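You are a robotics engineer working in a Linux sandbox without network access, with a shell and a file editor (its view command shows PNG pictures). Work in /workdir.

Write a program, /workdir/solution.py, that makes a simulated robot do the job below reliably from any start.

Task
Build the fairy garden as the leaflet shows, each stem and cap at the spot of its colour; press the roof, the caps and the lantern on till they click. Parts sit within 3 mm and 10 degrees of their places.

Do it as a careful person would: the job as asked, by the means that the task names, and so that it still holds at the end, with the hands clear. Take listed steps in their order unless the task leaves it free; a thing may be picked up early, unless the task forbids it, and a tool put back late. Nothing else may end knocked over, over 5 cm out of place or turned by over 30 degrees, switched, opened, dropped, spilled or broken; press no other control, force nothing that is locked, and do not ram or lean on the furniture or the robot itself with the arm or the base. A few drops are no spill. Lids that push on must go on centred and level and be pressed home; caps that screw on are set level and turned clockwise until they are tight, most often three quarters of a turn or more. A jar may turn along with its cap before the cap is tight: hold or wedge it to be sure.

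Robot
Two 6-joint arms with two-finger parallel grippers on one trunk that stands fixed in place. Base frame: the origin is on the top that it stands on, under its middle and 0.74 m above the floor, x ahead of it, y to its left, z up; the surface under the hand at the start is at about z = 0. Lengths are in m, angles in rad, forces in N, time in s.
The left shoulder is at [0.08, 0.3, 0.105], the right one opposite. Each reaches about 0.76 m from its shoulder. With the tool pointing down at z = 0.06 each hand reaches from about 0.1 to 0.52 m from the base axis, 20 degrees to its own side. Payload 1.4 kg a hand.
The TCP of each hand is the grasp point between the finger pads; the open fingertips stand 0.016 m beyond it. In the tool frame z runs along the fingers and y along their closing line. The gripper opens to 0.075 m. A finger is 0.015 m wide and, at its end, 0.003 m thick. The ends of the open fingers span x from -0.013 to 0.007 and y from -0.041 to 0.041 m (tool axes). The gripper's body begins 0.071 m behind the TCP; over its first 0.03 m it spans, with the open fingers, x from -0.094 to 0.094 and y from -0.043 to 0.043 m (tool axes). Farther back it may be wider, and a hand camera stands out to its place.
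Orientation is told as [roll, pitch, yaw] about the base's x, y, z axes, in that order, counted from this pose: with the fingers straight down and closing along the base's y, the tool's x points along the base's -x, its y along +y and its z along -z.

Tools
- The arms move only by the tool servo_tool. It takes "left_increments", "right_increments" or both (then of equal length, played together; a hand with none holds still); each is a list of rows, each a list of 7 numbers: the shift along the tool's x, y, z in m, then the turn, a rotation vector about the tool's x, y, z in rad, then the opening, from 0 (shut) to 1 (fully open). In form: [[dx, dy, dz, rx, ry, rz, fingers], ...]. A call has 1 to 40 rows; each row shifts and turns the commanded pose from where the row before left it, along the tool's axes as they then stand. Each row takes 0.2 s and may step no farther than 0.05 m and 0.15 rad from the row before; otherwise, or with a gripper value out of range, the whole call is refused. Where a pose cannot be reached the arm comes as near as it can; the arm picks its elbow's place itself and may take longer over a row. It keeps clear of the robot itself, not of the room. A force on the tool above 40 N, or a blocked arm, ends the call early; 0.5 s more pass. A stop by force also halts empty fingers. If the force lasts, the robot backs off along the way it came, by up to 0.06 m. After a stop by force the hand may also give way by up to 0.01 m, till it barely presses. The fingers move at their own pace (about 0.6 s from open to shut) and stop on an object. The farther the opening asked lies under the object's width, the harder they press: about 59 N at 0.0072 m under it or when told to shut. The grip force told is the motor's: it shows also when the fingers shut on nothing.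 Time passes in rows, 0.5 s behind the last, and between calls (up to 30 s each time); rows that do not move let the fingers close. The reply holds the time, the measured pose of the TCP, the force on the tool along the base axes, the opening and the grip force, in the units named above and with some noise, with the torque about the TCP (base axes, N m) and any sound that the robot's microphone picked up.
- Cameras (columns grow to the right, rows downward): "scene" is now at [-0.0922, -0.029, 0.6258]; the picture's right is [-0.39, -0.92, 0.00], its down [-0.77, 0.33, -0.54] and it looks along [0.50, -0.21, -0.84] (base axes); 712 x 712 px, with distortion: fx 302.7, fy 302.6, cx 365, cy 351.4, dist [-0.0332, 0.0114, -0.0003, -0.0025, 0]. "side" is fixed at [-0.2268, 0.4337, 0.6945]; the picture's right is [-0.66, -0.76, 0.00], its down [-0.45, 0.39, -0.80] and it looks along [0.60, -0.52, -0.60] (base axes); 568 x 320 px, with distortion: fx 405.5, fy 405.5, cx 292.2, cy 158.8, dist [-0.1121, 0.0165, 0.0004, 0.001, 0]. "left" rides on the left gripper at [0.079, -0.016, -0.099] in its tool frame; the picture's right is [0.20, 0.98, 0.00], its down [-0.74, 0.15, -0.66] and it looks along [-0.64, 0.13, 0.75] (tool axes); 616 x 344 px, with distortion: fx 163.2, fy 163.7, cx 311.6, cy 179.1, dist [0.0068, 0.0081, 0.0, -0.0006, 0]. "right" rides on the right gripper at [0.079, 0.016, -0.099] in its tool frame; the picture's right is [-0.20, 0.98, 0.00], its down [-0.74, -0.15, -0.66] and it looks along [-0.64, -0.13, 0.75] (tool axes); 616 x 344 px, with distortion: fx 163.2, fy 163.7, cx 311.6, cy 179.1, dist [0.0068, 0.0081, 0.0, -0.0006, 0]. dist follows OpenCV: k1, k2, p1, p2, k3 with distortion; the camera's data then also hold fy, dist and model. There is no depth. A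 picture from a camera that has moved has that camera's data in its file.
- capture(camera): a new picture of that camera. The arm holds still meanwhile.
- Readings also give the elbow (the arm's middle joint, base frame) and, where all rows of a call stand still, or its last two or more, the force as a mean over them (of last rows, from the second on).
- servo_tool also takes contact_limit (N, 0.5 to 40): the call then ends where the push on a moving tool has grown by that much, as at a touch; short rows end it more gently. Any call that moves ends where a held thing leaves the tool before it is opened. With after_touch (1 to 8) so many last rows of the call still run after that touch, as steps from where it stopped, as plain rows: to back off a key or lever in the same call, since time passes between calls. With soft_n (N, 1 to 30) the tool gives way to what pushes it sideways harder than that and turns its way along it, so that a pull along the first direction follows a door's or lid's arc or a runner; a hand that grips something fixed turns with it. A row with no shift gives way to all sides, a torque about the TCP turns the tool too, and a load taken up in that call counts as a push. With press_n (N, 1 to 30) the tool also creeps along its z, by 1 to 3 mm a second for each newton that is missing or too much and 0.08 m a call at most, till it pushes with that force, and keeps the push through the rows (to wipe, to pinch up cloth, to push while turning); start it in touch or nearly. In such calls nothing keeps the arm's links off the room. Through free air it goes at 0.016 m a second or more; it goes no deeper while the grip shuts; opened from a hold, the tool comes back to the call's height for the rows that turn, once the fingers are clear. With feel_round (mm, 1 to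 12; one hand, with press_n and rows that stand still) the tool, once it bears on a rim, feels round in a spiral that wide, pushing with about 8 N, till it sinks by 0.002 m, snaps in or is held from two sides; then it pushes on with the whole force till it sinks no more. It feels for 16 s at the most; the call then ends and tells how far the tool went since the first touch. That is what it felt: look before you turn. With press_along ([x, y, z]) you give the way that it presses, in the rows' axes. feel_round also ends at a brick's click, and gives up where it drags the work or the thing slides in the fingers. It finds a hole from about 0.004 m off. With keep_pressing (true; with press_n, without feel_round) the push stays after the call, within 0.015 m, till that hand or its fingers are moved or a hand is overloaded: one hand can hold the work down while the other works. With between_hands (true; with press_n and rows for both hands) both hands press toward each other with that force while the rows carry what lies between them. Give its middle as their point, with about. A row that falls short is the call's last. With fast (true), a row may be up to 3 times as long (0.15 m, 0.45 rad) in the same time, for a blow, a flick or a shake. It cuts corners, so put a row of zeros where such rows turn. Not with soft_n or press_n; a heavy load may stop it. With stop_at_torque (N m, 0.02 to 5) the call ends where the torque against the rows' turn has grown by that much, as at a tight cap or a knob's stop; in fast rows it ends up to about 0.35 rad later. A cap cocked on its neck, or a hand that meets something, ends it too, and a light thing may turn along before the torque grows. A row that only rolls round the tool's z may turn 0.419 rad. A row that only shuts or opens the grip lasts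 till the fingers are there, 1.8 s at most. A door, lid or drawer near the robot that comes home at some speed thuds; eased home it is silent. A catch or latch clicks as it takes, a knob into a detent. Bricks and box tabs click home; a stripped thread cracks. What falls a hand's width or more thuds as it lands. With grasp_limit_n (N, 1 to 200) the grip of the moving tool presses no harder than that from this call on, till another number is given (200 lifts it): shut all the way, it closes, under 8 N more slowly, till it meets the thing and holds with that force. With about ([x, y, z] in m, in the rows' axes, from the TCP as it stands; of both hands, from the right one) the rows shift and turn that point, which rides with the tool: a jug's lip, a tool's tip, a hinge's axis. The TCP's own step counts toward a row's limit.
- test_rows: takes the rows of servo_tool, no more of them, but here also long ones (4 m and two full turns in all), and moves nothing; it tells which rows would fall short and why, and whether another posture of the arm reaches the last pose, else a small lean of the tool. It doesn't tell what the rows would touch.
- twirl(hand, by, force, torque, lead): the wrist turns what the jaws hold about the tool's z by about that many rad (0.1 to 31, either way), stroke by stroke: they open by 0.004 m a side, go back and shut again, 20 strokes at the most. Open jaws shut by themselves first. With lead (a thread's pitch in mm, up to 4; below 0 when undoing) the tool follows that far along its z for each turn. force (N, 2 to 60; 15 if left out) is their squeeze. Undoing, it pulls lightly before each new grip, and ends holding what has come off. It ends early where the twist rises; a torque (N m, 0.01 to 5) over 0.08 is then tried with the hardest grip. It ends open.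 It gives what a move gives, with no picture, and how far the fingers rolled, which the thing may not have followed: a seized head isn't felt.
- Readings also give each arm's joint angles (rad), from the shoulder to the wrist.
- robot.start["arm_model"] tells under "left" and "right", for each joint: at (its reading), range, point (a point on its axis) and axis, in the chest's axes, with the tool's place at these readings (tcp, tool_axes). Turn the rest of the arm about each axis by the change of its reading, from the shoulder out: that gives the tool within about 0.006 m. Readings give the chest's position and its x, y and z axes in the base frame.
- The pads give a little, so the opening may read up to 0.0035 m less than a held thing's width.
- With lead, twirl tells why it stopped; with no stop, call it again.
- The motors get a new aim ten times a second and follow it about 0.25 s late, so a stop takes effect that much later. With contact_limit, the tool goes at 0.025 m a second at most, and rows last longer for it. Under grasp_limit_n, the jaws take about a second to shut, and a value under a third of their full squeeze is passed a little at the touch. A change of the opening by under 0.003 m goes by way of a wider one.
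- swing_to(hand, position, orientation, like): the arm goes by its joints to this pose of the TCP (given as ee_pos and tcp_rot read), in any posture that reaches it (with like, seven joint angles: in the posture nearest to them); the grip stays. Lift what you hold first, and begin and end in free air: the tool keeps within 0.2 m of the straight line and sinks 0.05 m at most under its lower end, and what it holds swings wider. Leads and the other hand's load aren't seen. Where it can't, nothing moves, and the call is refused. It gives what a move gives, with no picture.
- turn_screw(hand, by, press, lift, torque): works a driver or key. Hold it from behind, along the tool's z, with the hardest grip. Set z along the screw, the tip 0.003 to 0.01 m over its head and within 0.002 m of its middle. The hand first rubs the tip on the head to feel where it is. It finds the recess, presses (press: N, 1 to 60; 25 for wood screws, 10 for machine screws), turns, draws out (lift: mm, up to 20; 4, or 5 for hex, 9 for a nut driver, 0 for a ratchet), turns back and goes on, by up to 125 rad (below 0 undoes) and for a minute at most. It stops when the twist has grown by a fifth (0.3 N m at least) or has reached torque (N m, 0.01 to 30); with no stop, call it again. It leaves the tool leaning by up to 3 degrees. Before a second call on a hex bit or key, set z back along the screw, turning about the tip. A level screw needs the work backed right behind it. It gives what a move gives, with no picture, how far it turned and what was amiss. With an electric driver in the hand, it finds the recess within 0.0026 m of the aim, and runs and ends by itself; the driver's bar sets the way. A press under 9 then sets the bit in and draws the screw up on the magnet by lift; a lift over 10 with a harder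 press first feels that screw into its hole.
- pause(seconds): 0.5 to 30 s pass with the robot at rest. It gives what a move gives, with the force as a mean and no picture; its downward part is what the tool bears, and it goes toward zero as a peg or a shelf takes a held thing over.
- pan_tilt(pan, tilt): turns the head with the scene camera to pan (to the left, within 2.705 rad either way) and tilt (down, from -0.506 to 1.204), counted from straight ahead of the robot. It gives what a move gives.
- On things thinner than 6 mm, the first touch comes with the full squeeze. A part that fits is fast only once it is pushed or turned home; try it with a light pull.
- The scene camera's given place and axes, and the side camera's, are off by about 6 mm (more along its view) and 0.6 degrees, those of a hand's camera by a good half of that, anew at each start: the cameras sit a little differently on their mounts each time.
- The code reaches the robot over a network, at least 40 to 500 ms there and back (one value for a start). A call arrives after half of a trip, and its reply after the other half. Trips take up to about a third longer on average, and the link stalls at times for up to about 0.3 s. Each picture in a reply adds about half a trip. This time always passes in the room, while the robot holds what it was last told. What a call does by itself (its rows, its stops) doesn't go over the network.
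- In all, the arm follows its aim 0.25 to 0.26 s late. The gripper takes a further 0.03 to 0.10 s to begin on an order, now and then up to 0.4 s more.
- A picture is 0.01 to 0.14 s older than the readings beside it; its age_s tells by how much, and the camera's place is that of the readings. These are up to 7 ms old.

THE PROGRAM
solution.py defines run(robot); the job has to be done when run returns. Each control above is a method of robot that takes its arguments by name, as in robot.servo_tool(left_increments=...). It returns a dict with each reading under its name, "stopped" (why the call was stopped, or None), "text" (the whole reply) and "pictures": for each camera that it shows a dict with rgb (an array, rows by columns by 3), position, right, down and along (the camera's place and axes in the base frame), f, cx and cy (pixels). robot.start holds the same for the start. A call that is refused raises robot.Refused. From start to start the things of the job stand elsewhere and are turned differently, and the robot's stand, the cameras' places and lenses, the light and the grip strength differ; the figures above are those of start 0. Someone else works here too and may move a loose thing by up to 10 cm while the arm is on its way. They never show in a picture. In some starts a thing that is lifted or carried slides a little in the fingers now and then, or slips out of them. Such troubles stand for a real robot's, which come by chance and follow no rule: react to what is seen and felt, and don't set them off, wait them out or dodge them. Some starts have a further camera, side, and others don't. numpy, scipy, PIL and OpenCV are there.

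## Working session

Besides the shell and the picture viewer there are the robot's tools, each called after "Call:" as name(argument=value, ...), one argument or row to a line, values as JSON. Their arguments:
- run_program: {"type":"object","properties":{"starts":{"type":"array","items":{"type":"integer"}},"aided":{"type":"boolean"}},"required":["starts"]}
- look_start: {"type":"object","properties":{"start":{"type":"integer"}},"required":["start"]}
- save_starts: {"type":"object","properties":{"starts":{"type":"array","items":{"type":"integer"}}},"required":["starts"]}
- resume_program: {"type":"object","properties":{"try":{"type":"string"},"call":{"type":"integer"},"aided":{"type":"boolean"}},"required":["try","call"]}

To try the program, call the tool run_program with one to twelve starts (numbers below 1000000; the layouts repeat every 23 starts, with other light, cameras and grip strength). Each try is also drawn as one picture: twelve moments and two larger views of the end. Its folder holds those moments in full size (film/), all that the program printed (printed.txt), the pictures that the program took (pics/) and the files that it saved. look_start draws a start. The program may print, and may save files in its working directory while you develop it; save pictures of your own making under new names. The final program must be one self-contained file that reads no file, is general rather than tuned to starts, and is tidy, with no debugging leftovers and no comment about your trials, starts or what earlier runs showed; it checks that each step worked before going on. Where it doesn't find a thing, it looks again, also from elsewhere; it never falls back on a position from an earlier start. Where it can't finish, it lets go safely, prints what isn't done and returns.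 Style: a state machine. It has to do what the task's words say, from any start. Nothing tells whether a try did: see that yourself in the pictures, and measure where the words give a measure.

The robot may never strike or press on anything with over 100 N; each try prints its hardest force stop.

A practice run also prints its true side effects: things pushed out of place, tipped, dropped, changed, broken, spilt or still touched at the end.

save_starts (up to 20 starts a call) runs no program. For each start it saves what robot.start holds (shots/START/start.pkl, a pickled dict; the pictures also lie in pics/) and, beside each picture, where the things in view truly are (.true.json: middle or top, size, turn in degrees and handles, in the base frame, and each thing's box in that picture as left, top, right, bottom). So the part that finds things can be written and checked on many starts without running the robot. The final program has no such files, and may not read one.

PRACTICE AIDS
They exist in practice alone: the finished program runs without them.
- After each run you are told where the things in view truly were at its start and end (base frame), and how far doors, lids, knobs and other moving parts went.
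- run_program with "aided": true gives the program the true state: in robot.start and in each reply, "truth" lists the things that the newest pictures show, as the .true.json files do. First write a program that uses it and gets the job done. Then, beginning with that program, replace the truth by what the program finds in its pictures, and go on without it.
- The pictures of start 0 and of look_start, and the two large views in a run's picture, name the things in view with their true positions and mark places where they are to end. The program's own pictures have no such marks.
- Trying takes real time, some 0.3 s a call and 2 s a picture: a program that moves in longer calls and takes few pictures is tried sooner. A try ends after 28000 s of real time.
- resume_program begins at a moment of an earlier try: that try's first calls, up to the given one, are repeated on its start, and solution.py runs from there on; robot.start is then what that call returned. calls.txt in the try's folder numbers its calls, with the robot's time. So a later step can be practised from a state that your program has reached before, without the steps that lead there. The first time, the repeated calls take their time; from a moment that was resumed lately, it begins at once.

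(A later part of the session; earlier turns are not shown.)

```bash
cd /workdir && cat src/60_table.py src/70_job.py
```

```text
# ---------------------------------------------------------------- what is known of the table

class Table:
    """The garden base, the parts and the obstacles round them."""

    def __init__(self):
        self.parts = kit()
        self.board = self.rack = None
        self.fixtures, self.clutter = {}, []

    def find_board(self, view):
        """Finds the garden base in a view from the head."""
        board, score = search_board(view, flat(0.3, -0.1, -np.pi / 2), 0.4, np.radians(np.arange(-44, 45, 4)))
        if score > 0.35:
            self.move_board(board)
        return score > 0.35

    def take_as_crowded(self):
        """All round the garden base counts as taken until it has been looked at; the far left always does."""
        self.clutter = [Solid(shift(0.4), 0.4, 1, 0, 0.045)] + [
            Solid(self.board @ shift(side * 0.7), half, 0.6, 0, top) for side in (-1, 1) for half, top in ((0.55, 0.07), (0.35, 0.12))]
        self.fixtures["far left"] = Solid(shift(0.48, self.board[1, 3] + 0.67) @ LEAFLET_LEAN @ shift(0.1), 0.25, 0.3, 0, 0, -0.2)

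    def find_fixtures(self, view, with_leaflet=True):
        wall, leaflet = find_wall(view, self.board), find_leaflet(view, self.board) if with_leaflet else None
        if wall is not None:
            self.fixtures["wall"] = Solid(wall @ shift(y=-0.2), 1, 0.208, 0, 1)
        if leaflet is not None:
            self.fixtures["leaflet"] = Solid(leaflet @ LEAFLET_LEAN @ shift(0.1), 0.205, 0.215, 0, 0.006, -0.2)

    def register(self, view):
        """Sets a view from the head right, by the garden base in it."""
        self.unhide(view)
        board, _ = search_board(view, self.board, 0.04, np.arange(-3, 4) * 0.02)
        T, _, matched, _ = fit_edges(view, inverse(view.pose) @ board, BOARD_EDGES, sigmas(10, 10, 6, 0.6, 0.6, 2), (4, 3, 2, 2), view.free)
        if matched > 60:
            view.pose = self.board @ inverse(T)
        return view

    def move_board(self, board):
        self.board = levelled(board)
        for part in self.parts:
            if part.seat is not None:
                part.pose = self.board @ part.seat

    def known(self, without=()):
        """The solids of everything that has been recognised."""
        solids = [*ROBOT_BODY, *self.fixtures.values(), Solid(self.board, *BOARD_HALF * MM, 0, LAWN * MM)]
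        solids += [] if self.rack is None else [Solid(self.rack, *RACK_HALF, 0, RACK_TOP)]
        return solids + [solid for part in self.parts if part.pose is not None and part not in without
                         for solid in part.solids(part.pose)]

    def sight(self, view, reach=0.0):
        """The garden base's pose as a view shows it, or None; with `reach` it is sought that far round its place."""
        self.unhide(view)
        board = self.board
        if reach:
            board, _ = search_board(view, board, reach, np.arange(-3, 3.1) * reach)
        T, spread, matched, shown = fit_edges(view, inverse(view.pose) @ board, BOARD_EDGES,
                                              sigmas(10, 10, 10, 3, 3, 3) if reach else sigmas(3, 3, 1.5, 0.4, 0.4, 1),
                                              (8, 8, 4, 2, 2) if reach else (5, 2, 2), view.free)
        return view.pose @ T if matched > max(60, 0.6 * shown) and np.trace(spread[:3, :3]) < MM ** 2 else None

    def unhide(self, view, part=None):
        """Marks in a view what all the parts but one hide."""
        view.hide([apply(each.pose, each.cloud) for each in self.parts if each.pose is not None and each is not part] + POST)

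    @staticmethod
    def worth(view, part, T):
        """How well a view shows a part at T, from 0 to about 1."""
        points = apply(inverse(view.pose) @ T, part.cloud)
        away = norm(points.mean(0))
        shown = (sample(view.depth, view.pixels(points)) > points[:, 2].clip(0.03)).mean()
        return shown ** 2 * view.focal[0] / 800 / max(away, 0.2) * np.sqrt(view.pose[2, 3] / away)

    @staticmethod
    def floor(T):
        """The height under which a part that stands at T is hidden in a slot."""
        return RACK_TOP if 0.003 < T[2, 3] < 0.008 else LAWN * MM if 0.008 < T[2, 3] < 0.018 else -1.0

    def slot(self, T):
        """The rack's slot in which a part at T stands, or None."""
        if self.rack is None or self.floor(T) != RACK_TOP:
            return None
        slot = min((self.rack @ each for each in RACK_SLOTS), key=lambda each: norm(each[:3, 3] - T[:3, 3]))
        return slot if slot[:3, 0] @ T[:3, 0] > 0 else slot @ flat(0, 0, np.pi)

    def match(self, part, views, T):
        """Fits a part that stands about at T to the views that show it best: its pose and how well it fits."""
        views = sorted(views, key=lambda view: self.worth(view, part, T))[-3:]
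        slot = self.slot(T)
        spread = sigmas(10, 10, 0.5 * (len(views) > 1), 0, 0, 12 * part.flat_sided) if slot is None else sigmas(0.3, 0.6, 0, 0, 0, 0.2)
        T = T if slot is None else slot
        for slacks in ((5, 3, 2, 1) if part.radius > 0.025 else (3, 2, 1), (1, 1, 0)):
            fitted, quality = fit_shape(views, part.shape, T, spread, slacks, slot, self.floor(T))
            T = levelled(fitted, T[2, 3])
            if quality < 0.05:
                break
        return T, quality / part.usual_fit

    def match_turn(self, part, views, T):
        """Turns a part that is round but for its windows till they are where the views show them."""
        span = {"upper storey": 60, "lantern": 30}.get(part.name, 180)
        middle = yaw_of(T) if part.turn_known else -np.pi / 2
        poses = [flat(*T[:2, 3], middle + turn, T[2, 3]) for turn in np.radians(np.arange(-span, span, 6))]
        costs = [sum(np.subtract(*compare(view, part.shape, each, 0)[2:]) for view in views) for each in poses]
        part.turn_known = True
        return fit_shape(views, part.shape, poses[np.argmin(costs)], sigmas(1, 1, 0, 0, 0, 5), (1, 0, 0))[0]

    def match_rack(self, views):
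        """Fits the rack to the views; what stands in it goes along, or is lost with it."""
        for slacks in ((5, 5, 3, 2), (2, 1, 1, 0)):
            for view in views:
                self.unhide(view)
            T, quality = fit_shape(views, RACK, self.rack, sigmas(5, 5, 0, 0, 0, 3), slacks)
            racked = [part for part in self.parts if part.pose is not None and self.slot(part.pose) is not None]
            for part in racked:
                part.pose = T @ inverse(self.rack) @ part.pose
            self.rack = T
        LOG("rack", quality=quality, T=T)  #dev
        if quality < 0.15:
            self.rack = None
            for part in racked:
                part.lose()

    def review(self, view, wanted):
        """Brings a loose part and those round it up to date; those that have gone from their places are lost."""
        place = wanted.pose[:3, 3]
        if self.slot(wanted.pose) is not None:
            self.match_rack([view])
        for part in self.parts:
            if part.pose is not None and part.seat is None and norm(part.pose[:3, 3] - place) < 0.13:
                self.unhide(view, part)
                if self.worth(view, part, part.pose) > (0.15 if part is wanted else 0.4):
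                    T, quality = self.match(part, [view], part.pose)
                    if quality < 0.55:
                        T, quality = max([(T, quality)] + [self.match(part, [view], shift(*side) @ part.pose) for side in 0.007 * circle(6)],
                                         key=lambda each: each[1])
                    LOG("review", name=part.name, quality=quality, old=part.pose, T=T, worth=self.worth(view, part, part.pose))  #dev
                    if quality > 0.55:
                        part.pose = T
                    elif quality < 0.3:
                        part.lose()

    def find_parts(self, views, reach=None):
        """Seeks the parts whose places aren't known, the surest first; with `reach`, only that far from their last places."""
        for view in views:
            self.unhide(view)
        search = Search(views, self.board)
        if self.rack is None:
            self.rack = search.rack()
            if self.rack is not None:
                self.match_rack(sorted(views, key=lambda view: self.worth(view, self.parts[0], self.rack))[-3:])
        trays = [solid for solid in search.strangers(search.clear_of(self.known(), 0.016)) if solid.half[:2].min() > 0.06]
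        self.found = []  #dev
        for least, count in ((0.8, 3), (0.65, 6), (0.5, 10)):
            for view in views:
                self.unhide(view)
            search.weigh()
            allowed, found = search.clear_of(self.known() + trays[:len(trays) * (least > 0.5)], 0.006), []
            for part in {part.name: part for part in self.parts if part.pose is None}.values():
                near = reach is None or part.last_place is not None and norm(search.places - part.last_place) < reach
                yaws = np.radians([-90, -60, -120, 0] if part.flat_sided else [-90])
                sides = np.r_[[(0, 0)], 0.006 * circle(4)][:1 if least > 0.7 or part.flat_sided else 5]
                guesses = [flat(*place[:2] + side, yaw) for place in search.candidates(part, allowed & near, count)
                           for yaw in yaws for side in sides]
                if part.racked and self.rack is not None:
                    guesses = [self.rack @ slot for slot in RACK_SLOTS] + guesses * (part.last_place is not None)
                matches = [self.match(part, views, T) for T in guesses]
                found += [(quality, part.name, T) for T, quality in matches]
            self.found += found  #dev
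            for quality, name, T in sorted(found, key=lambda each: -each[0]):
                part = next((part for part in self.parts if part.name == name and part.pose is None), None)
                taken = [norm(other.pose[:3, 3] - T[:3, 3]) < 0.02 for other in self.parts if other.pose is not None]
                if part and quality > least and not any(taken):
                    part.pose = T
                    self.clutter = [solid for solid in self.clutter if solid.distance(T[:3, 3] + 0.005 * UP) > 0.005]
                    LOG("found", name=name, quality=quality, T=T)  #dev
        if reach is None:
            self.clutter = search.strangers(search.clear_of(self.known(), 0.016) & search.clear_of(ROBOT_BODY, 0.05))

    def free_spots(self, part):
        """Places on the table with room round them, the roomiest first."""
        x, y = np.mgrid[0.14:0.5:0.02, -0.34:0.35:0.02].reshape(2, -1)
        places, spots = np.c_[x, y + self.board[1, 3], 0.005 + 0 * x], []
        room = np.min([solid.distance(places) for solid in self.known([part]) + self.clutter], 0) - part.radius
        ease = np.where(room > 0.015, np.minimum(room, 0.05) - 0.2 * abs(x - 0.33), -np.inf)
        while np.isfinite(ease.max()):
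            spots.append(places[ease.argmax(), :2])
            ease[norm(places[:, :2] - spots[-1]) < 0.07] = -np.inf
        return spots


# ---------------------------------------------------------------- the job

HOVER = 0.0035
MOST_MISSES = 14
MOST_FAILURES = 4


class Job:
    """The state machine: each state is a method that returns the next one."""

    def __init__(self, robot):
        self.robot = robot
        self.table = Table()
        self.arms = [Arm(robot, "right"), Arm(robot, "left")]
        self.views, self.scene, self.surveyed = [], None, False
        self.part = self.grip = self.spot = self.held = self.mouth = None

    # ------------------------------------------------------------ moving

    def solids(self, arm, without=()):
        other, = (each for each in self.arms if each is not arm)
        middles, radii = other.body.balls(other.q, other.opening)
        return self.table.known(without) + self.table.clutter + [
            Solid(shift(*middle), 0, 0, radius, radius, -radius) for middle, radius in zip(middles[0], radii + 0.015) if radius > 0.033]

    def travel(self, arm, goal):
        """Takes the arm, with what it holds, to a posture, high over all that stands about."""
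        load, without = None, []
        if self.held is not None:
            points = apply(self.held, self.part.cloud)
            points = points[np.unique((points / 0.012).round(), axis=0, return_index=True)[1]]
            load, without = np.c_[points, np.full(len(points), 0.004)], [self.part]
        solids = self.solids(arm, without) + [Solid(shift(), 2, 2, 0, HEADROOM - 0.012)]
        way = None
        if arm.chain.margin(goal) > 0.025:
            way = arm.body.route(arm.q, goal, solids, max(arm.opening, arm.grip), load, 0.014 if arm.calibrated else 0.025)
        if way is None:
            raise Trouble("no free way")
        path = []
        for a, b in zip([arm.q] + way, way):
            path += path[-1:] + arm.sweep(a, b)
        arm.follow(path)

    def tuck(self, arm, swings=np.arange(-1.1, 0.5, 0.1)):
        """Folds an arm and swings it to the first of these angles where it has room."""
        postures = np.array([(swing, -0.5, 1.95, 1.35, np.pi / 2, 0) for swing in swings])
        self.travel(arm, postures[arm.body.room(postures, self.solids(arm), FULL_OPENING, enough=0.03).round(3).argmax()])

    def go_down(self, berth, tool, above=0.0):
        """Lowers the hand along a berth's way."""
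        arm = self.arm
        low, middle, _ = berth.way(tool)
        arm.follow(arm.line(middle))
        arm.settle(middle, leeway(np.clip(berth.room / MM / 2, 1, 3), 5, 2, 2), rounds=2)
        arm.follow(arm.line(shift(z=above) @ low, 0.006))

    def go_up(self, berth):
        arm = self.arm
        low, middle, high = berth.way(arm.tool(arm.q))
        clear = shift(z=0.009) @ low
        arm.follow(arm.line(clear, 0.004) + arm.line(middle, 0.008, clear) + arm.line(high, 0.015, middle))

    # ------------------------------------------------------------ looking

    def overview(self, picture=None):
        """A view from the head, with what the arms hide marked in it."""
        view = View(picture or self.robot.capture(camera="scene")["pictures"]["scene"])
        for arm in self.arms:
            middles, radii = arm.body.balls(arm.q, arm.opening)
            middles, radii = np.r_[middles[0], arm.chain.points[:2]], np.r_[radii, 0.05, 0.055]
            for middle, radius in zip(apply(inverse(view.pose), middles), radii + 0.01):
                cv2.circle(view.bare, np.int32(view.pixels(middle)), int(view.focal[0] * radius / max(middle[2], 0.1)), 0.1, -1)
        view.hide([])
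        return view

    def postures(self, arm, places):
        """Free postures with the fingers at these places, turned at random."""
        turns = arm.body.random.uniform((-0.3, -0.7, -1.7), (0.3, 0.25, 1.7), (len(places), 3))
        swings = np.arctan2(places[:, 1] - arm.chain.foot[1], places[:, 0] - arm.chain.foot[0])
        q = arm.solve(np.array([flat(*place[:2], swing, place[2]) @ tool_pose(0, roll, pitch) @ flat(0, 0, spin)
< truncated lines 277-351 >
        return sigmas(1.5, 0.3, 0, 0.2, 0.1, 2 if self.part.period == 360 and not self.part.flat_sided else 0.05)

    # ------------------------------------------------------------ planning

    def best_grip(self, start, goal):
        part, best = self.part, None
        for arm in self.arms:
            solids = self.solids(arm, [part]) if arm is self.arm else self.table.known([part]) + self.table.clutter
            for grip in find_grips(arm, part, start, goal, solids):
                grip.score -= 4 * (not arm.calibrated) + (arm is not self.arm) + 6 * sum(grip.likeness(old) for old in part.failures if old)
                if best is None or grip.score > best.score:
                    best = grip
        return best

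    def stopover(self, goal):
        """A free spot from which the part can be brought to its goal, and a grip that takes it there."""
        part = self.part
        for place in self.table.free_spots(part)[:6]:
            for turn in np.radians([0, 45, -45, 90] if part.period > 60 else [0]):
                spot = flat(*place, yaw_of(goal) + turn)
                grip = self.best_grip(part.pose, spot)
                if grip and self.best_grip(spot @ grip.roll, goal):
                    return spot, grip
        raise Trouble("no way to grip it")

    def goal(self, board):
        """The pose to which the part is being brought."""
        return (board @ self.part.goal if self.spot is None else self.spot) @ self.grip.roll

    # ------------------------------------------------------------ states

    def find_room(self):
        table, view = self.table, self.overview(self.robot.start["pictures"]["scene"])
        for pan in (-0.5, 0.0, -1.0, 0.6):
            if table.find_board(view):
                break
            self.robot.pan_tilt(pan=pan, tilt=1.0)
            view = self.overview()
        if table.board is None:
            return self.report
        table.take_as_crowded()
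        table.find_fixtures(view, with_leaflet=False)
        self.tuck(self.arms[1], [-1.0])
        self.tuck(self.arm)
        self.scene = self.overview()
        table.find_board(self.scene)
        table.find_fixtures(self.scene)
        return self.calibrate

    def calibrate(self):
        arm = self.arm
        q = self.postures(arm, apply(self.table.board, arm.body.random.uniform((-0.12, -0.06, 0.095), (0.12, 0.08, 0.17), (900, 3))))
        if self.surveyed:
            q = self.postures(arm, apply(self.table.board, arm.body.random.uniform((-0.22, -0.12, 0.095), (0.22, 0.1, 0.2), (3000, 3))))
        cameras = inverse(arm.chain.camera(q)) @ self.table.board
        points = carry(cameras, BOARD_EDGES[0][::9])
        shown = (sample(arm.lens.free, arm.lens.pixels(points)) * (norm(points) < 0.35)).mean(1)
        chosen, q = [q[shown.argmax()]], q[shown >= max(np.median(shown), 0.6 * shown.max())]
        for _ in range(6):
            chosen.append(q[norm((q[:, None] - chosen) * [1, 1, 1, 1, 1, 0.5]).min(1).argmax()])
        self.views = [self.look(posture, learn=True) for posture in chosen[:1] + sorted(chosen[1:], key=lambda each: each[5])]
        arm.calibrated = True
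        return self.choose if self.surveyed else self.survey

    def survey(self):
        arm, table = self.arm, self.table
        table.find_fixtures(table.register(self.scene))
        self.views += self.look_round(learn=True)
        for view in self.views:
            view.pose = arm.chain.camera(view.q, view.lag)
        overviews = [table.register(view) for view in (self.scene, self.overview())]
        table.find_fixtures(overviews[0])
        table.find_fixtures(overviews[1], with_leaflet=False)
        table.find_parts(self.views + overviews)
        self.views, self.scene, self.surveyed = [], None, True
        return self.choose

    def choose(self):
        waiting = [part for part in self.table.parts if part.seat is None and len(part.failures) < MOST_FAILURES
                   and (part.on is None or part.on.seat is not None)]
        if not waiting:
            return self.finish
        self.part, self.grip = waiting[0], None
        return self.seek if self.part.pose is None else self.plan

    def seek(self):
        part, table = self.part, self.table
        if part.last_place is not None:
            cells = part.last_place + np.pad(np.r_[0.04 * circle(6), 0.1 * circle(12)], ((0, 0), (0, 1)))
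            views = [self.look(posture) for posture in self.best_views(cells, 3)]
            table.find_parts(views + [table.register(self.overview())], 0.15)
        if part.pose is None:
            views = self.look_round()
            self.tuck(self.arm)
            table.find_parts(views + [table.register(self.overview())])
        if part.pose is None:
            raise Trouble("not found")
        return self.plan

    def plan(self):
        goal = self.table.board @ self.part.goal
        self.spot, self.grip = None, self.best_grip(self.part.pose, goal)
        if self.grip is None:
            self.spot, self.grip = self.stopover(goal)
        LOG("grip", name=self.part.name, score=self.grip.score, hold=self.grip.hold, side=self.grip.arm.side, spot=self.spot, rooms=(self.grip.pick.room, self.grip.place.room))  #dev
        if self.grip.arm is not self.arm:
            self.tuck(self.arm)
            self.arm = self.grip.arm
        return self.approach if self.arm.calibrated else self.calibrate

    def approach(self):
        part, table, grip, arm = self.part, self.table, self.grip, self.arm
        arm.grip = grip.pick.opening
        self.travel(arm, arm.solve(grip.pick.way(part.pose @ grip.hold)[2]))
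        before, view = part.pose, arm.picture()
        table.review(view, part)
        if any(each.pose is None and each.last_place is not None and not each.failures for each in table.parts) or part.pose is None:
            part.last_place = before[:3, 3] * [1, 1, 0]
            if part.pose is None:
                return self.seek
        if part.period and not part.flat_sided:
            table.unhide(view, part)
            part.pose = table.match_turn(part, [view], part.pose)
        LOG("above", name=part.name, T=part.pose, old=before)  #dev
        change = between(before, part.pose)
        if norm(change[:3]) > 0.008 or abs(change[5]) > 0.15:
            return self.plan
        pick, place = (arm.solve(berth.way(T @ grip.hold)) for berth, T in ((grip.pick, part.pose), (grip.place, self.goal(table.board))))
        if np.isnan(pick + place).any() or not arm.accepts([*pick[::-1], pick[2], place[2], *place[::-1]]):
            raise Trouble("out of reach")
        return self.grasp

    def grasp(self):
        part, grip, arm = self.part, self.grip, self.arm
        tool = part.pose @ grip.hold
        self.go_down(grip.pick, tool, 0.001)
        arm.settle(tool, leeway(1.2, 1, 0.7, 1.2), PAD)
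        arm.set_grip(0)
        LOG("grasp", name=part.name, old=tool, tool=arm.tool(), opening=arm.opening)  #dev
        if not -0.006 < arm.opening - grip.width < 0.004 or arm.opening < 0.001:
            raise Trouble("not gripped")
        view = arm.picture()
        tool, pinch = view.pose @ arm.hand, part.pose @ grip.pinch
        squared = between(pinch, tool @ inverse(grip.hold) @ grip.pinch) * [0, 1, 0, 0.5, 0, part.flat_sided or part.period == 60]
        self.held = inverse(tool) @ pinch @ step(squared) @ inverse(grip.pinch)
        self.measure(view, self.in_hand())
        self.go_up(grip.pick)
        return self.carry

    def carry(self):
        part, grip, arm = self.part, self.grip, self.arm
        self.travel(arm, arm.solve(grip.place.way(self.goal(self.table.board) @ inverse(self.held))[2]))
        if self.spot is not None:
            return self.set_down
        before = self.table.board
        view, board = self.sight_board()
        if norm(between(before, board)[:3]) > 0.012:
            return self.carry
        self.measure(view, self.in_hand())
        self.mouth = Mouth(part.play, unit((inverse(board) @ part.pose @ grip.pinch)[:2, 0]))
        arm.clicked = False
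        self.go_down(grip.place, self.goal(board) @ inverse(self.held), part.lead + HOVER + 0.001)
        return self.align

    def hover(self, board, rounds):
        """Holds the part so that the shoulder will lower it onto the likeliest place of its peg, ring or slot."""
        part, arm, foot = self.part, self.arm, self.held[:3, 3]
        way = arm.arc(foot)[0]
        slant = np.eye(6)
        slant[:2, 2] = way[:2]
        weights = leeway(0.55 * part.play / MM, 1.5, 1, 0.5 if part.flat_sided else 2) @ slant
        goal = shift(*part.lead * UP - HOVER * way) @ self.goal(board @ shift(*self.mouth.best()))
        return arm.settle(goal @ inverse(self.held), weights, foot, rounds)

    def offset(self):
        """Where the held part is from its goal, in the garden base's axes."""
        return (inverse(self.board @ self.part.goal) @ self.arm.tool() @ self.held)[:3, 3]

    def align(self):
        self.hover(self.table.board if self.mouth.misses == 0 else self.board, 2)
        view, self.board = self.sight_board()
        if self.mouth.misses == 0:
            self.measure(view, self.in_hand() / 100)
        left = self.hover(self.board, 4)
        LOG("align", left=left)  #dev
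        return self.probe

    def probe(self):
        part, arm, foot = self.part, self.arm, self.held[:3, 3]
        way, turn = arm.arc(foot)
        landing = self.offset() + (self.offset()[2] - part.lead) * way @ self.board[:3, :3]
        depth = np.clip(7 / (arm.STIFFNESS @ turn ** 2), 0.004, 0.0065)
        for _ in range(2):
            arm.dip(max(self.offset()[2] - part.lead, 0) + depth, foot)
            sunk = part.lead - self.offset()[2]
            LOG("probe", name=part.name, sunk=sunk, n=self.mouth.misses, landing=landing, at=self.offset(), force=arm.force, aim=self.mouth.best(), part=inverse(self.board) @ arm.tool() @ self.held, pinch=self.grip.pinch)  #dev
            if sunk > 0.0042 or arm.clicked:
                return self.press
            if sunk < 0.0015:
                break
        self.mouth.missed(landing[:2])
        return self.back_off

    def back_off(self):
        arm = self.arm
        lift = self.part.lead + HOVER + 0.001 - self.offset()[2]
        arm.follow(arm.line(shift(z=lift) @ arm.tool(arm.q), 0.004) if lift > 0.007 else [arm.q - lift * arm.arc(self.held[:3, 3])[1]])
        if self.mouth.misses >= MOST_MISSES:
            raise Trouble("it doesn't go in")
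        return self.align

    def press(self):
        part, arm = self.part, self.arm
        if self.offset()[2] > 0.0015 and not arm.clicked:
            arm.follow(arm.line(shift(z=-self.offset()[2]) @ arm.tool(arm.q), 0.003))
        for force in (7, 12, 18, 25) if part.clicks else (5, 10):
            if arm.clicked or not part.clicks and self.offset()[2] < 0.0005:
                break
            arm.push(force, self.held[:3, 3])
            LOG("press", name=part.name, asked=force, force=arm.force, at=self.offset(), clicked=arm.clicked)  #dev
        arm.relax()
        if not arm.clicked:
            view, self.board = self.sight_board()
            self.measure(view, self.in_hand())
            LOG("seated", at=self.offset())  #dev
            if part.clicks or norm(self.offset()[:2]) > 0.004 or self.offset()[2] > 0.003:
                self.mouth.missed(self.offset()[:2])
                return self.back_off
        return self.release

    def set_down(self):
        arm, tool = self.arm, self.goal(self.table.board) @ inverse(self.held)
        self.go_down(self.grip.place, tool, HOVER)
        arm.settle(shift(z=HOVER) @ tool, leeway(4, 2, 1, 4), self.held[:3, 3])
        arm.dip(arm.tool()[2, 3] - tool[2, 3] + 0.002, self.held[:3, 3])
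        return self.release

    def release(self):
        part, table, arm = self.part, self.table, self.arm
        part.pose = self.goal(table.board) if self.spot is None else levelled(arm.tool() @ self.held)
        self.held = None
        arm.set_grip(self.grip.place.opening)
        self.go_up(self.grip.place)
        return self.verify if self.spot is None else self.choose

    def verify(self):
        part, table = self.part, self.table
        view, board = self.sight_board()
        table.unhide(view, part)
        T, quality = fit_shape([view], part.shape, self.goal(board), sigmas(3, 3, 0, 0.3, 0.3, 3 * bool(part.period)),
                               (2, 1, 1, 0, 0), floor=table.floor(part.pose))
        LOG("verify", name=part.name, quality=quality / part.usual_fit, T=T, old=self.goal(board), clicked=self.arm.clicked, pinch=self.grip.pinch)  #dev
        if quality < 0.4 * part.usual_fit or norm(between(self.goal(board), T)[:3]) > 0.005:
            part.lose()
            raise Trouble("it isn't in its place")
        part.seat = part.goal @ self.grip.roll
        return self.choose

    def recover(self):
        """After a trouble: lifts the hand out, and finds a free spot for what it still holds."""
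        part, arm = self.part, self.arm
        if self.held is not None and arm.opening < 0.001:
            part.pose, self.held = arm.tool() @ self.held, None
            part.lose()
        if self.held is None and arm.grip < arm.opening + 0.001 and self.grip:
            arm.set_grip(self.grip.pick.opening)
        lowest = apply(arm.tool(), FINGERTIPS if self.held is None else apply(self.held, part.cloud))[:, 2].min()
        arm.follow(arm.line(shift(z=max(HEADROOM - lowest, 0.015)) @ arm.tool(), 0.008))
        if self.held is None:
            return self.choose
        solids = self.solids(arm, [part])
        for place in self.table.free_spots(part):
            spots = np.array([flat(*place, yaw) for yaw in np.radians(ALL_ROUND)])
            reach = Reach(arm, spots @ self.grip.roll @ inverse(self.held), self.grip.width, self.grip.pick.lift, HEADROOM, solids)
            if np.isfinite(reach.score.max()):
                self.spot, self.grip.place = spots[reach.score.argmax()], reach.berth(reach.score.argmax())
                return self.carry
        raise Trouble("no room to set it down")

    def finish(self):
        self.arm.grip = FULL_OPENING
        self.tuck(self.arm)
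        return self.report

    def report(self):
        for part in self.table.parts:
            if part.seat is None:
                print("not done:", part.name)


def run(robot):
    job = Job(robot)
    state, troubles = job.find_room, 0
    while state:
        LOG("state", state=state.__name__, name=job.part and job.part.name)  #dev
        try:
            state = state()
        except Trouble as trouble:
            print(job.part and job.part.name, state.__name__, str(trouble)[:70])
            LOG("trouble", text=str(trouble))  #dev
            troubles += 1
            if job.part:
                job.part.failures.append(job.grip)
            state = job.recover if troubles < 7 and job.surveyed else job.report
```

```bash
cd /workdir && sed -n 76,165p src/70_job.py; cat src/30_view.py src/32_paints.py src/34_shape.py
```

```text
        view.hide([])
        return view

    def postures(self, arm, places):
        """Free postures with the fingers at these places, turned at random."""
        turns = arm.body.random.uniform((-0.3, -0.7, -1.7), (0.3, 0.25, 1.7), (len(places), 3))
        swings = np.arctan2(places[:, 1] - arm.chain.foot[1], places[:, 0] - arm.chain.foot[0])
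        q = arm.solve(np.array([flat(*place[:2], swing, place[2]) @ tool_pose(0, roll, pitch) @ flat(0, 0, spin)
                                for place, swing, (roll, pitch, spin) in zip(places, swings, turns)]))
        q = q[arm.chain.margin(q) > 0.06]
        return q[arm.body.room(q, self.solids(arm), FULL_OPENING) > 0.025]

    def best_views(self, cells, count):
        """Postures from which the hand camera sees these places well."""
        arm = self.arm
        places = arm.body.random.choice(cells, 1200) + arm.body.random.uniform((-0.15, -0.15, 0.1), (0.1, 0.15, 0.2), (1200, 3))
        q = self.postures(arm, places)
        points = carry(inverse(arm.chain.camera(q)), cells)
        values = sample(arm.lens.free, arm.lens.pixels(points)) * np.clip((0.45 - norm(points)) / 0.2, 0, 1)
        eyes, need, chosen = arm.chain.camera(q)[:, :3, 3], np.ones(len(cells)), []
        for _ in range(count):
            chosen.append((values @ need).argmax())
            need *= 1 - 0.7 * values[chosen[-1]]
            values *= np.minimum(norm(eyes - eyes[chosen[-1]]) / 0.1, 1)[:, None]
        return sorted(q[chosen], key=lambda posture: posture[0])

    def look(self, posture, learn=False):
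        """Takes a picture from a posture; with `learn`, it improves the arm's calibration."""
        arm, table = self.arm, self.table
        arm.grip = FULL_OPENING
        self.travel(arm, posture)
        view = arm.picture()
        board = table.sight(view, 0.04) if learn else None
        if board is not None:
            seen = inverse(board) @ view.pose
            arm.sightings.append((view.q, view.lag, seen, 0))
            arm.chain.calibrate(arm.sightings, table.board)
            arm.hand = inverse(arm.chain.mount @ step(arm.chain.errors[21:]))
            board = levelled(arm.chain.camera(view.q, view.lag) @ inverse(seen))
            if self.surveyed:
                arm.chain.frame = table.board @ inverse(board) @ arm.chain.frame
            else:
                table.board = board
            view.pose = arm.chain.camera(view.q, view.lag)
        return view

    def look_round(self, learn=False):
        """Views of the whole table round the garden base."""
        board = self.table.board
        x, y = np.mgrid[0.08:0.6:0.03, -0.38:0.39:0.03].reshape(2, -1)
        cells = np.c_[x, y + board[1, 3], 0 * x]
        cells = cells[(abs(apply(inverse(board), cells)[:, :2]) > BOARD_HALF * MM).any(1)]
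        return [self.look(posture, learn) for posture in self.best_views(cells, 7)]

    def sight_board(self):
        """A new view, and the garden base as it lies to the hand just now."""
        table, view = self.table, self.arm.picture()
        if self.held is not None:
            self.part.pose = view.pose @ self.arm.hand @ self.held
        board = table.sight(view)
        if board is None:
            board = table.sight(view, 0.12)
            if board is not None:
                table.move_board(board)
                board = table.sight(view)
        LOG("sight", board=board, old=table.board)  #dev
        if board is None:
            raise Trouble("the garden base is out of sight")
        table.move_board(board)
        return view, board

    def measure(self, view, spread):
        """Fits the held part to a view; its pose in the fingers is thought to be off by `spread`."""
        part, tool = self.part, view.pose @ self.arm.hand
        self.table.unhide(view, part)
        part.pose, quality = fit_shape([view], part.shape, tool @ self.held, spread_about(self.grip.pinch, spread),
                                       (2, 1, 1, 0, 0, 0), floor=self.table.floor(tool @ self.held))
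        LOG("measure", name=part.name, quality=quality / part.usual_fit, old=tool @ self.held, T=part.pose, tool=tool, pinch=self.grip.pinch)  #dev
        self.held = inverse(tool) @ part.pose
        return quality / part.usual_fit

    def in_hand(self):
        """How unsure a part's pose in the fingers is: the pads square it and set it in their middle."""
        return sigmas(1.5, 0.3, 0, 0.2, 0.1, 2 if self.part.period == 360 and not self.part.flat_sided else 0.05)

    # ------------------------------------------------------------ planning

    def best_grip(self, start, goal):
        part, best = self.part, None
        for arm in self.arms:
# ---------------------------------------------------------------- pictures

FAR = 9.0
DAYLIGHT = np.array([0.85, 0.0, 0.0, 0.15])
CONTRAST = np.array([[0.4, 0.4, 0.4], [1.0, -1.0, 0.0], [0.6, 0.6, -1.2]], np.float32).T


class View:
    """A picture, scaled so that the table is white, with its lens and pose."""

    grids = {}

    def __init__(self, picture, white=None):
        self.rgb = np.asarray(picture["rgb"], np.float32) / 255
        self.focal = np.array([picture["f"], picture.get("fy", picture["f"])])
        self.centre = np.array([picture["cx"], picture["cy"]])
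        self.dist = np.array(picture.get("dist", np.zeros(5)), float)
        axes = np.array([picture["right"], picture["down"], picture["along"]]).T
        self.told = pose(Rotation.from_matrix(axes).as_matrix(), picture["position"])
        self.pose = self.told
        self.size = np.array(self.rgb.shape[1::-1])
        self.bare = np.full(self.rgb.shape[:2], FAR, np.float32)
        self.hide([])
        lens = (*self.focal, *self.centre, *self.dist)
        if lens not in self.grids:
            self.grids[lens] = np.float32(self.rays(np.indices(self.size).T))
        self.grid = self.grids[lens]
        self.white = self.table_colour(white)
        self.rgb /= self.white

    def table_colour(self, fallback):
        x, y = np.mgrid[0.0:0.5:0.008, -0.5:0.3:0.008].reshape(2, -1)
        points = apply(inverse(self.pose), np.c_[x, y, 0 * x])
        pixels = self.pixels(points)
        pixels = pixels[self.inside(pixels) & (points[:, 2] > 0.03)].astype(int)
        colours = self.rgb[pixels[:, 1], pixels[:, 0]]
        colours = colours[(colours.min(1) > 0.76 * colours.max(1)) & (colours.min(1) > 0.32)]
        if len(colours) < 40:
            return np.percentile(self.rgb, 80, axis=(0, 1)).astype(np.float32) if fallback is None else fallback
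        level = colours.mean(1, keepdims=True)
        return (np.median(colours / level, axis=0) * np.percentile(level, 70)).astype(np.float32)

    def hide(self, clouds):
        """Notes what stands in the way besides the robot: the hull of each cloud of points."""
        self.depth = self.bare.copy()
        for points in sorted((apply(inverse(self.pose), cloud) for cloud in clouds), key=lambda p: -norm(p.mean(0))):
            if points[:, 2].min() > 0.01:
                hull = cv2.convexHull(np.int32(self.pixels(points) * 16))
                cv2.fillConvexPoly(self.depth, hull, float(points[:, 2].mean()), 8, 4)
        self.depth = np.minimum(self.depth, self.bare)
        self.free = np.float32(self.depth == FAR)

    def pixels(self, points):
        """Pixels of points given in the camera's frame."""
        depth = np.maximum(points[..., 2], 1e-3)
        x, y = points[..., 0] / depth, points[..., 1] / depth
        k1, k2, p1, p2, k3 = self.dist
        r2 = np.minimum(x * x + y * y, 6.0)
        x, y = np.clip(x, -8, 8), np.clip(y, -8, 8)
        radial = 1 + r2 * (k1 + r2 * (k2 + r2 * k3))
        return np.stack([x * radial + 2 * p1 * x * y + p2 * (r2 + 2 * x * x),
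                         y * radial + p1 * (r2 + 2 * y * y) + 2 * p2 * x * y], -1) * self.focal + self.centre

    def project(self, points):
        return self.pixels(apply(inverse(self.pose), points))

    def rays(self, pixels):
        """Directions, in the camera's frame and with unit depth, in which pixels look."""
        pixels = np.asarray(pixels, float)
        rays = np.concatenate([(pixels - self.centre) / self.focal, np.ones(pixels.shape[:-1] + (1,))], -1)
        for _ in range(12):
            rays[..., :2] += 0.7 * (pixels - self.pixels(rays)) / self.focal
        return rays

    def inside(self, pixels, border=0):
        return ((pixels >= border) & (pixels <= self.size - 1 - border)).all(-1)


def sample(image, pixels, border=cv2.BORDER_CONSTANT):
    pixels = np.asarray(pixels, np.float32)
    values = cv2.remap(image, pixels.reshape(len(pixels), -1, 2), None, cv2.INTER_LINEAR, borderMode=border)
    return values.reshape(pixels.shape[:-1] + image.shape[2:])


def blur(image, sigma):
    return cv2.GaussianBlur(image, (0, 0), sigma)


def motion(view, points, origin, axes):
    """Pixel motion of camera-frame points for a shift along, and a turn about, each of the axes."""
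    pixels = view.pixels(points)
    lens = np.stack([(view.pixels(points + d * 1e-5) - pixels) / 1e-5 for d in np.eye(3)], -1)
    turns = np.stack([np.cross(axis, points - origin) for axis in axes.T], -1)
    return np.concatenate([lens @ axes, lens @ turns], -1)


def fit_edges(view, T, edges, spread, reaches, free):
    """Moves a model (pose T in the camera's frame) onto the colour steps along its edges.

    edges: points, their directions, the colour mix that rises across each, and the outline that it
    belongs to (an outline may look a little swollen as a whole).
    Returns the pose, its covariance, and the numbers of matched and of visible points.
    """
    first = T
    swell = np.eye(edges[3].max() + 1)[edges[3]]
    prior = np.eye(6 + swell.shape[1]) / 0.25 ** 2
    prior[:6, :6] = np.linalg.inv(spread)
    result = T, spread, 0, 0
    for reach in reaches:
        points = apply(T, edges[0])
        pixels = view.pixels(points)
        along = view.pixels(points + edges[1] @ T[:3, :3].T * 1e-4) - pixels
        across = unit(along[:, ::-1] * [-1, 1])
        offsets = np.arange(-reach - 2.5, reach + 2.6, 0.5)
        lines = pixels[:, None] + across[:, None] * offsets[:, None]
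        shown = (points[:, 2] > 0.02) & (sample(free, lines).min(1) > 0.99)
        if shown.sum() < 12:
            return T, spread, 0, shown.sum()
        points, across = points[shown], across[shown]
        profile = np.einsum("nkc,nc->nk", sample(view.rgb, lines[shown]), edges[2][shown])
        slope = ndimage.gaussian_filter1d(profile, 1.6, axis=1, order=1, mode="nearest")[:, 3:-3]
        best = slope[:, 1:-1].argmax(1) + 1
        left, peak, right = (slope[np.arange(len(best)), best + k] for k in (-1, 0, 1))
        gap = offsets[3:][best] + 0.25 * (left - right) / np.minimum(left + right - 2 * peak, -1e-6)
        trust = (peak >= np.maximum(left, right)) * np.clip((peak - 0.005) / 0.01, 0, 1)
        gap = np.where(trust > 0, gap, 0)
        J = np.einsum("nc,nck->nk", across, motion(view, points, T[:3, 3], T[:3, :3]))
        J = np.c_[J, swell[shown]]
        drift, change = np.r_[between(first, T), swell[0] * 0], np.zeros(len(prior))
        for scale in np.geomspace(reach / 1.5, max(0.3, reach / 8), 8):
            weight = trust / (1 + ((gap - J @ change) / scale) ** 2) ** 2 / 0.5 ** 2
            information = J.T @ (J * weight[:, None]) + prior
            change = np.linalg.solve(information, J.T @ (weight * gap) - prior @ drift)
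        T = T @ step(change[:6])
        matched = (trust > 0.2) & (abs(gap - J @ change) < 0.7)
        result = T, np.linalg.inv(information)[:6, :6], matched.sum(), shown.sum()
    return result



# Colours as they look beside the table, which counts as (1, 1, 1).
PAINTS = {
    "cream": (1.0, 0.97, 0.86), "cream inside": (0.57, 0.54, 0.45), "pink": (0.96, 0.78, 0.8),
    "pink inside": (0.51, 0.39, 0.38), "clay": (0.83, 0.48, 0.27), "clay inside": (0.4, 0.19, 0.08),
    "frame": (0.45, 0.34, 0.24), "pane": (0.74, 0.63, 0.3), "brass": (0.68, 0.53, 0.18), "stone": (0.57, 0.57, 0.58),
    "teal": (0.23, 0.57, 0.59), "white": (1.02, 1.04, 1.1), "flame": (1.03, 0.88, 0.6), "iron": (0.28, 0.29, 0.32),
    "bark": (0.45, 0.32, 0.22), "sawn": (0.96, 0.84, 0.66), "wood": (0.62, 0.46, 0.34), "rail": (0.5, 0.37, 0.27),
    "red": (0.89, 0.35, 0.34), "purple": (0.63, 0.46, 0.9), "yellow": (1.09, 0.92, 0.32), "blue": (0.33, 0.56, 0.9),
    "rack": (0.86, 0.71, 0.53), "hole": (0.2, 0.18, 0.15), "finger": (0.33, 0.33, 0.35)}


# ---------------------------------------------------------------- shapes

def lathe(profile, sides=24, start=0.0):
    """Faces of a turned body; its profile (radius, height, paint) runs outwards, up and inwards."""
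    ring, faces = circle(sides, start), []
    for (r0, z0, _), (r1, z1, paint) in zip(profile, profile[1:]):
        cuts = np.linspace((r0, z0), (r1, z1), int(np.hypot(r1 - r0, z1 - z0) / 14) + 2)
        loops = [np.c_[ring * r, np.full(sides, z)] for r, z in cuts]
        for low, high in zip(loops, loops[1:]):
            faces += [(np.array([low[i - 1], low[i], high[i], high[i - 1]]), paint) for i in range(sides)]
    return faces


def slab(xs, bottoms, tops, front, back, paint):
    """Faces of a flat piece between two curves over x, which reaches from y = front to y = back."""
    xs, bottoms, tops = np.broadcast_arrays(xs, bottoms, tops)
    cuts = [np.array([(x, front, low), (x, back, low), (x, back, high), (x, front, high)], float)
            for x, low, high in zip(xs, bottoms, tops)]
    faces = [np.array([a[i - 1], a[i], b[i], b[i - 1]]) for a, b in zip(cuts, cuts[1:]) for i in range(4)]
    return [(face, paint) for face in faces + [cuts[0][::-1], cuts[-1]]]


def boss(profile, radius, height, degrees):
    """A small turned body that stands out of a wall, so many degrees round from the front."""
    T = flat(0, 0, np.radians(degrees)) @ pose(rot([np.pi / 2, 0, 0]), (0, -radius, height))
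    return [(apply(T, corners), paint) for corners, paint in lathe(profile, 12)]


class Shape:
    """A body made of painted four-cornered faces."""

    def __init__(self, faces, trim=()):
        corners, paints = zip(*faces, *trim)
        self.corners = np.array(corners) * MM
        self.colours = np.array([PAINTS[paint] for paint in paints], np.float32)
        self.centres = self.corners.mean(1)
        cross = np.cross(self.corners[:, 2] - self.corners[:, 0], self.corners[:, 3] - self.corners[:, 1])
        self.areas, self.normals = norm(cross) / 2, unit(cross * 1e6)
        self.lead = np.repeat([0.0, 0.01], [len(faces), len(trim)])


class Drawing:
    """How a shape would look in a view: colour, cover, normal and depth within a window."""

    def __init__(self, view, shape, T, margin, fine=3):
        self.cover = None
        C = inverse(view.pose) @ T
        centres, normals = apply(C, shape.centres), shape.normals @ C[:3, :3].T
        facing = (centres * normals).sum(1)
        shown = np.flatnonzero((facing < -1e-6) & (centres[:, 2] > 0.02))
        if len(shown) == 0:
            return
        shown = shown[np.argsort(shape.lead[shown] - norm(centres[shown]))]
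        corners = apply(C, shape.corners[shown])
        pixels = view.pixels(corners)
        low = np.maximum(pixels.min((0, 1)) - margin, 0).astype(int)
        high = np.minimum(pixels.max((0, 1)) + margin + 2, view.size).astype(int)
        if (high - low <= margin + 3).any():
            return
        self.window = np.s_[low[1]:high[1], low[0]:high[0]]
        faces = np.zeros((high - low)[::-1] * fine, np.uint16)
        for number, face in enumerate((((pixels - low + 0.5) * fine - 0.5) * 16).round().astype(np.int32), 1):
            cv2.fillConvexPoly(faces, face, number, 8, 4)
        table = np.zeros((2, len(shown) + 1, 4), np.float32)
        table[0, 1:, :3], table[1, 1:, :3], table[:, 1:, 3] = shape.colours[shown], shape.normals[shown] @ T[:3, :3].T, 1
        colour, normal = (cv2.resize(column.take(faces, 0), high - low, interpolation=cv2.INTER_AREA) for column in table)
        self.colour, self.normal, self.cover = colour[..., :3], normal[..., :3], colour[..., 3]
        face = faces[fine // 2::fine, fine // 2::fine].astype(int) - 1
        slant = np.minimum((normals[shown][face] * view.grid[self.window]).sum(2), -1e-6)
        depth = np.clip(facing[shown][face] / slant, corners[..., 2].min(1)[face], corners[..., 2].max(1)[face])
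        self.depth = np.where(face >= 0, depth, FAR).astype(np.float32)


def fill(image, known, sigma):
    """A smoothed image in which what is known spreads over the rest."""
    both = np.dstack([image * known[..., None], known])
    both = blur(both, sigma) + 0.003 * cv2.blur(both, (25, 25)) + 1e-6 * both.mean((0, 1))
    return both[..., :-1] / (both[..., -1:] + 1e-12)


def compare(view, shape, T, slack, floor=-1.0):
    """Sets a drawing of the shape against the picture, allowing for an offset of `slack` pixels.

    What lies under the height `floor` counts as hidden.
    Returns the normal equations for a better pose, and the misfit with and without the shape.
    """
    drawing = Drawing(view, shape, T, 6 + 2 * slack)
    if drawing.cover is None or (drawing.depth < FAR).sum() < 12:
        return np.zeros((6, 6)), np.zeros(6), 0.0, 0.0
    seen = view.rgb[drawing.window]
    colour, normal, cover = (blur(layer, 0.7) for layer in (drawing.colour, drawing.normal, drawing.cover))
    depth = fill(drawing.depth[..., None], np.float32(drawing.depth < FAR), 0.8)
    surface = view.grid[drawing.window] * depth
    free = (view.depth[drawing.window] > depth[..., 0]) & (surface @ view.pose[2, :3] + view.pose[2, 3] > floor)
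    free = cv2.erode(np.float32(free), np.ones((3, 3)))
    away = cv2.distanceTransform(np.uint8(drawing.cover < 0.5), cv2.DIST_L2, 3)
    behind = fill(seen, np.clip(away - 1.4 - slack, 0, 1) * free, 1.5)
    weight = free * (away < 3 + 1.5 * slack)
    own = seen - (1 - cover[..., None]) * behind

    # Light: a level that depends on the way a face turns, and a slowly changing shade.
    terms = np.dstack([np.ones_like(cover), normal / (cover[..., None] + 1e-4)])
    power, product = (colour ** 2).sum(2), (colour * own).sum(2)
    stray = ((own - colour * (product / (power + 1e-4))[..., None]) ** 2).sum(2)
    trust = weight * cover ** 2 / (1 + stray / 0.08 ** 2)
    flat_terms = terms.reshape(-1, 4)
    firm = 0.02 * (trust * power).sum() + 0.01
    light = np.linalg.solve(flat_terms.T @ (flat_terms * (trust * power).reshape(-1, 1)) + firm * np.eye(4),
                            flat_terms.T @ (trust * product).ravel() + firm * DAYLIGHT)
    level = np.clip(terms @ np.float32(light), 0.35, 1.5)
    firm = 0.15 * (trust * power).sum() / (trust.sum() + 1e-3) + 1e-4
    shade = (blur(trust * level * product, 3 + 2 * slack) + firm) / (blur(trust * level ** 2 * power, 3 + 2 * slack) + firm)
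    colour, shade = colour * level[..., None], np.clip(shade, 0.7, 1.3)[..., None]

    slopes = [shade * np.gradient(colour, axis=axis) - behind * np.gradient(cover, axis=axis)[..., None] for axis in (1, 0)]
    layers = [layer @ CONTRAST for layer in (own - shade * colour, seen - behind, *slopes)]
    gap, plain, *slopes = (blur(layer * free[..., None], 0.7 * slack) for layer in layers) if slack else layers
    misfit, without = (gap ** 2).sum(2), (plain ** 2).sum(2)
    usual = np.median(misfit[weight > 0]) + 0.015 ** 2 if weight.any() else 1.0
    slopes = np.stack(slopes, -1)[weight > 0]
    steep = (slopes ** 2).sum((1, 2))
    scale = usual + steep * (0.4 + 0.5 * slack) ** 2
    root = np.sqrt(1 / (1 + misfit[weight > 0] / scale / 3) / scale / 12)[:, None]
    C = inverse(view.pose) @ T
    flow = motion(view, surface[weight > 0].astype(float), C[:3, 3], C[:3, :3])
    J = (-(slopes * root[..., None]) @ flow).reshape(-1, 6)
    cost = [(weight * np.log1p(each / 0.06 ** 2)).sum() for each in (misfit, without)]
    return J.T @ J, J.T @ (gap[weight > 0] * root).ravel(), *cost


def fit_shape(views, shape, T, spread, slacks=(2, 1, 0, 0), centre=None, floor=-1.0):
    """The pose near T that fits the views best, held to `centre` by the covariance `spread` (own axes).

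    Returns the pose and the share of the pictures' contrast there that the shape explains.
    """
    centre = T if centre is None else centre
    prior = np.linalg.inv(spread)
    for slack in slacks:
        H, g, misfit, without = (sum(terms) for terms in zip(*(compare(view, shape, T, slack, floor) for view in views)))
        T = T @ step(np.linalg.solve(H + prior, 1.2 * g - prior @ between(centre, T)))
    return T, (without - misfit) / (without + 10)


def sigmas(*six):
    """Covariance of a pose from three deviations in millimetres and three in degrees."""
    return np.diag((np.array(six) * np.repeat([MM, np.pi / 180], 3) + 1e-6) ** 2)


def spread_about(T, spread):
    """A covariance that is given in the axes of the pose T, as it is in the frame that T is given in."""
    A = np.kron(np.eye(2), T[:3, :3])
    A[:3, 3:] = np.cross(T[:3, 3], T[:3, :3].T).T
    return A @ spread @ A.T
```

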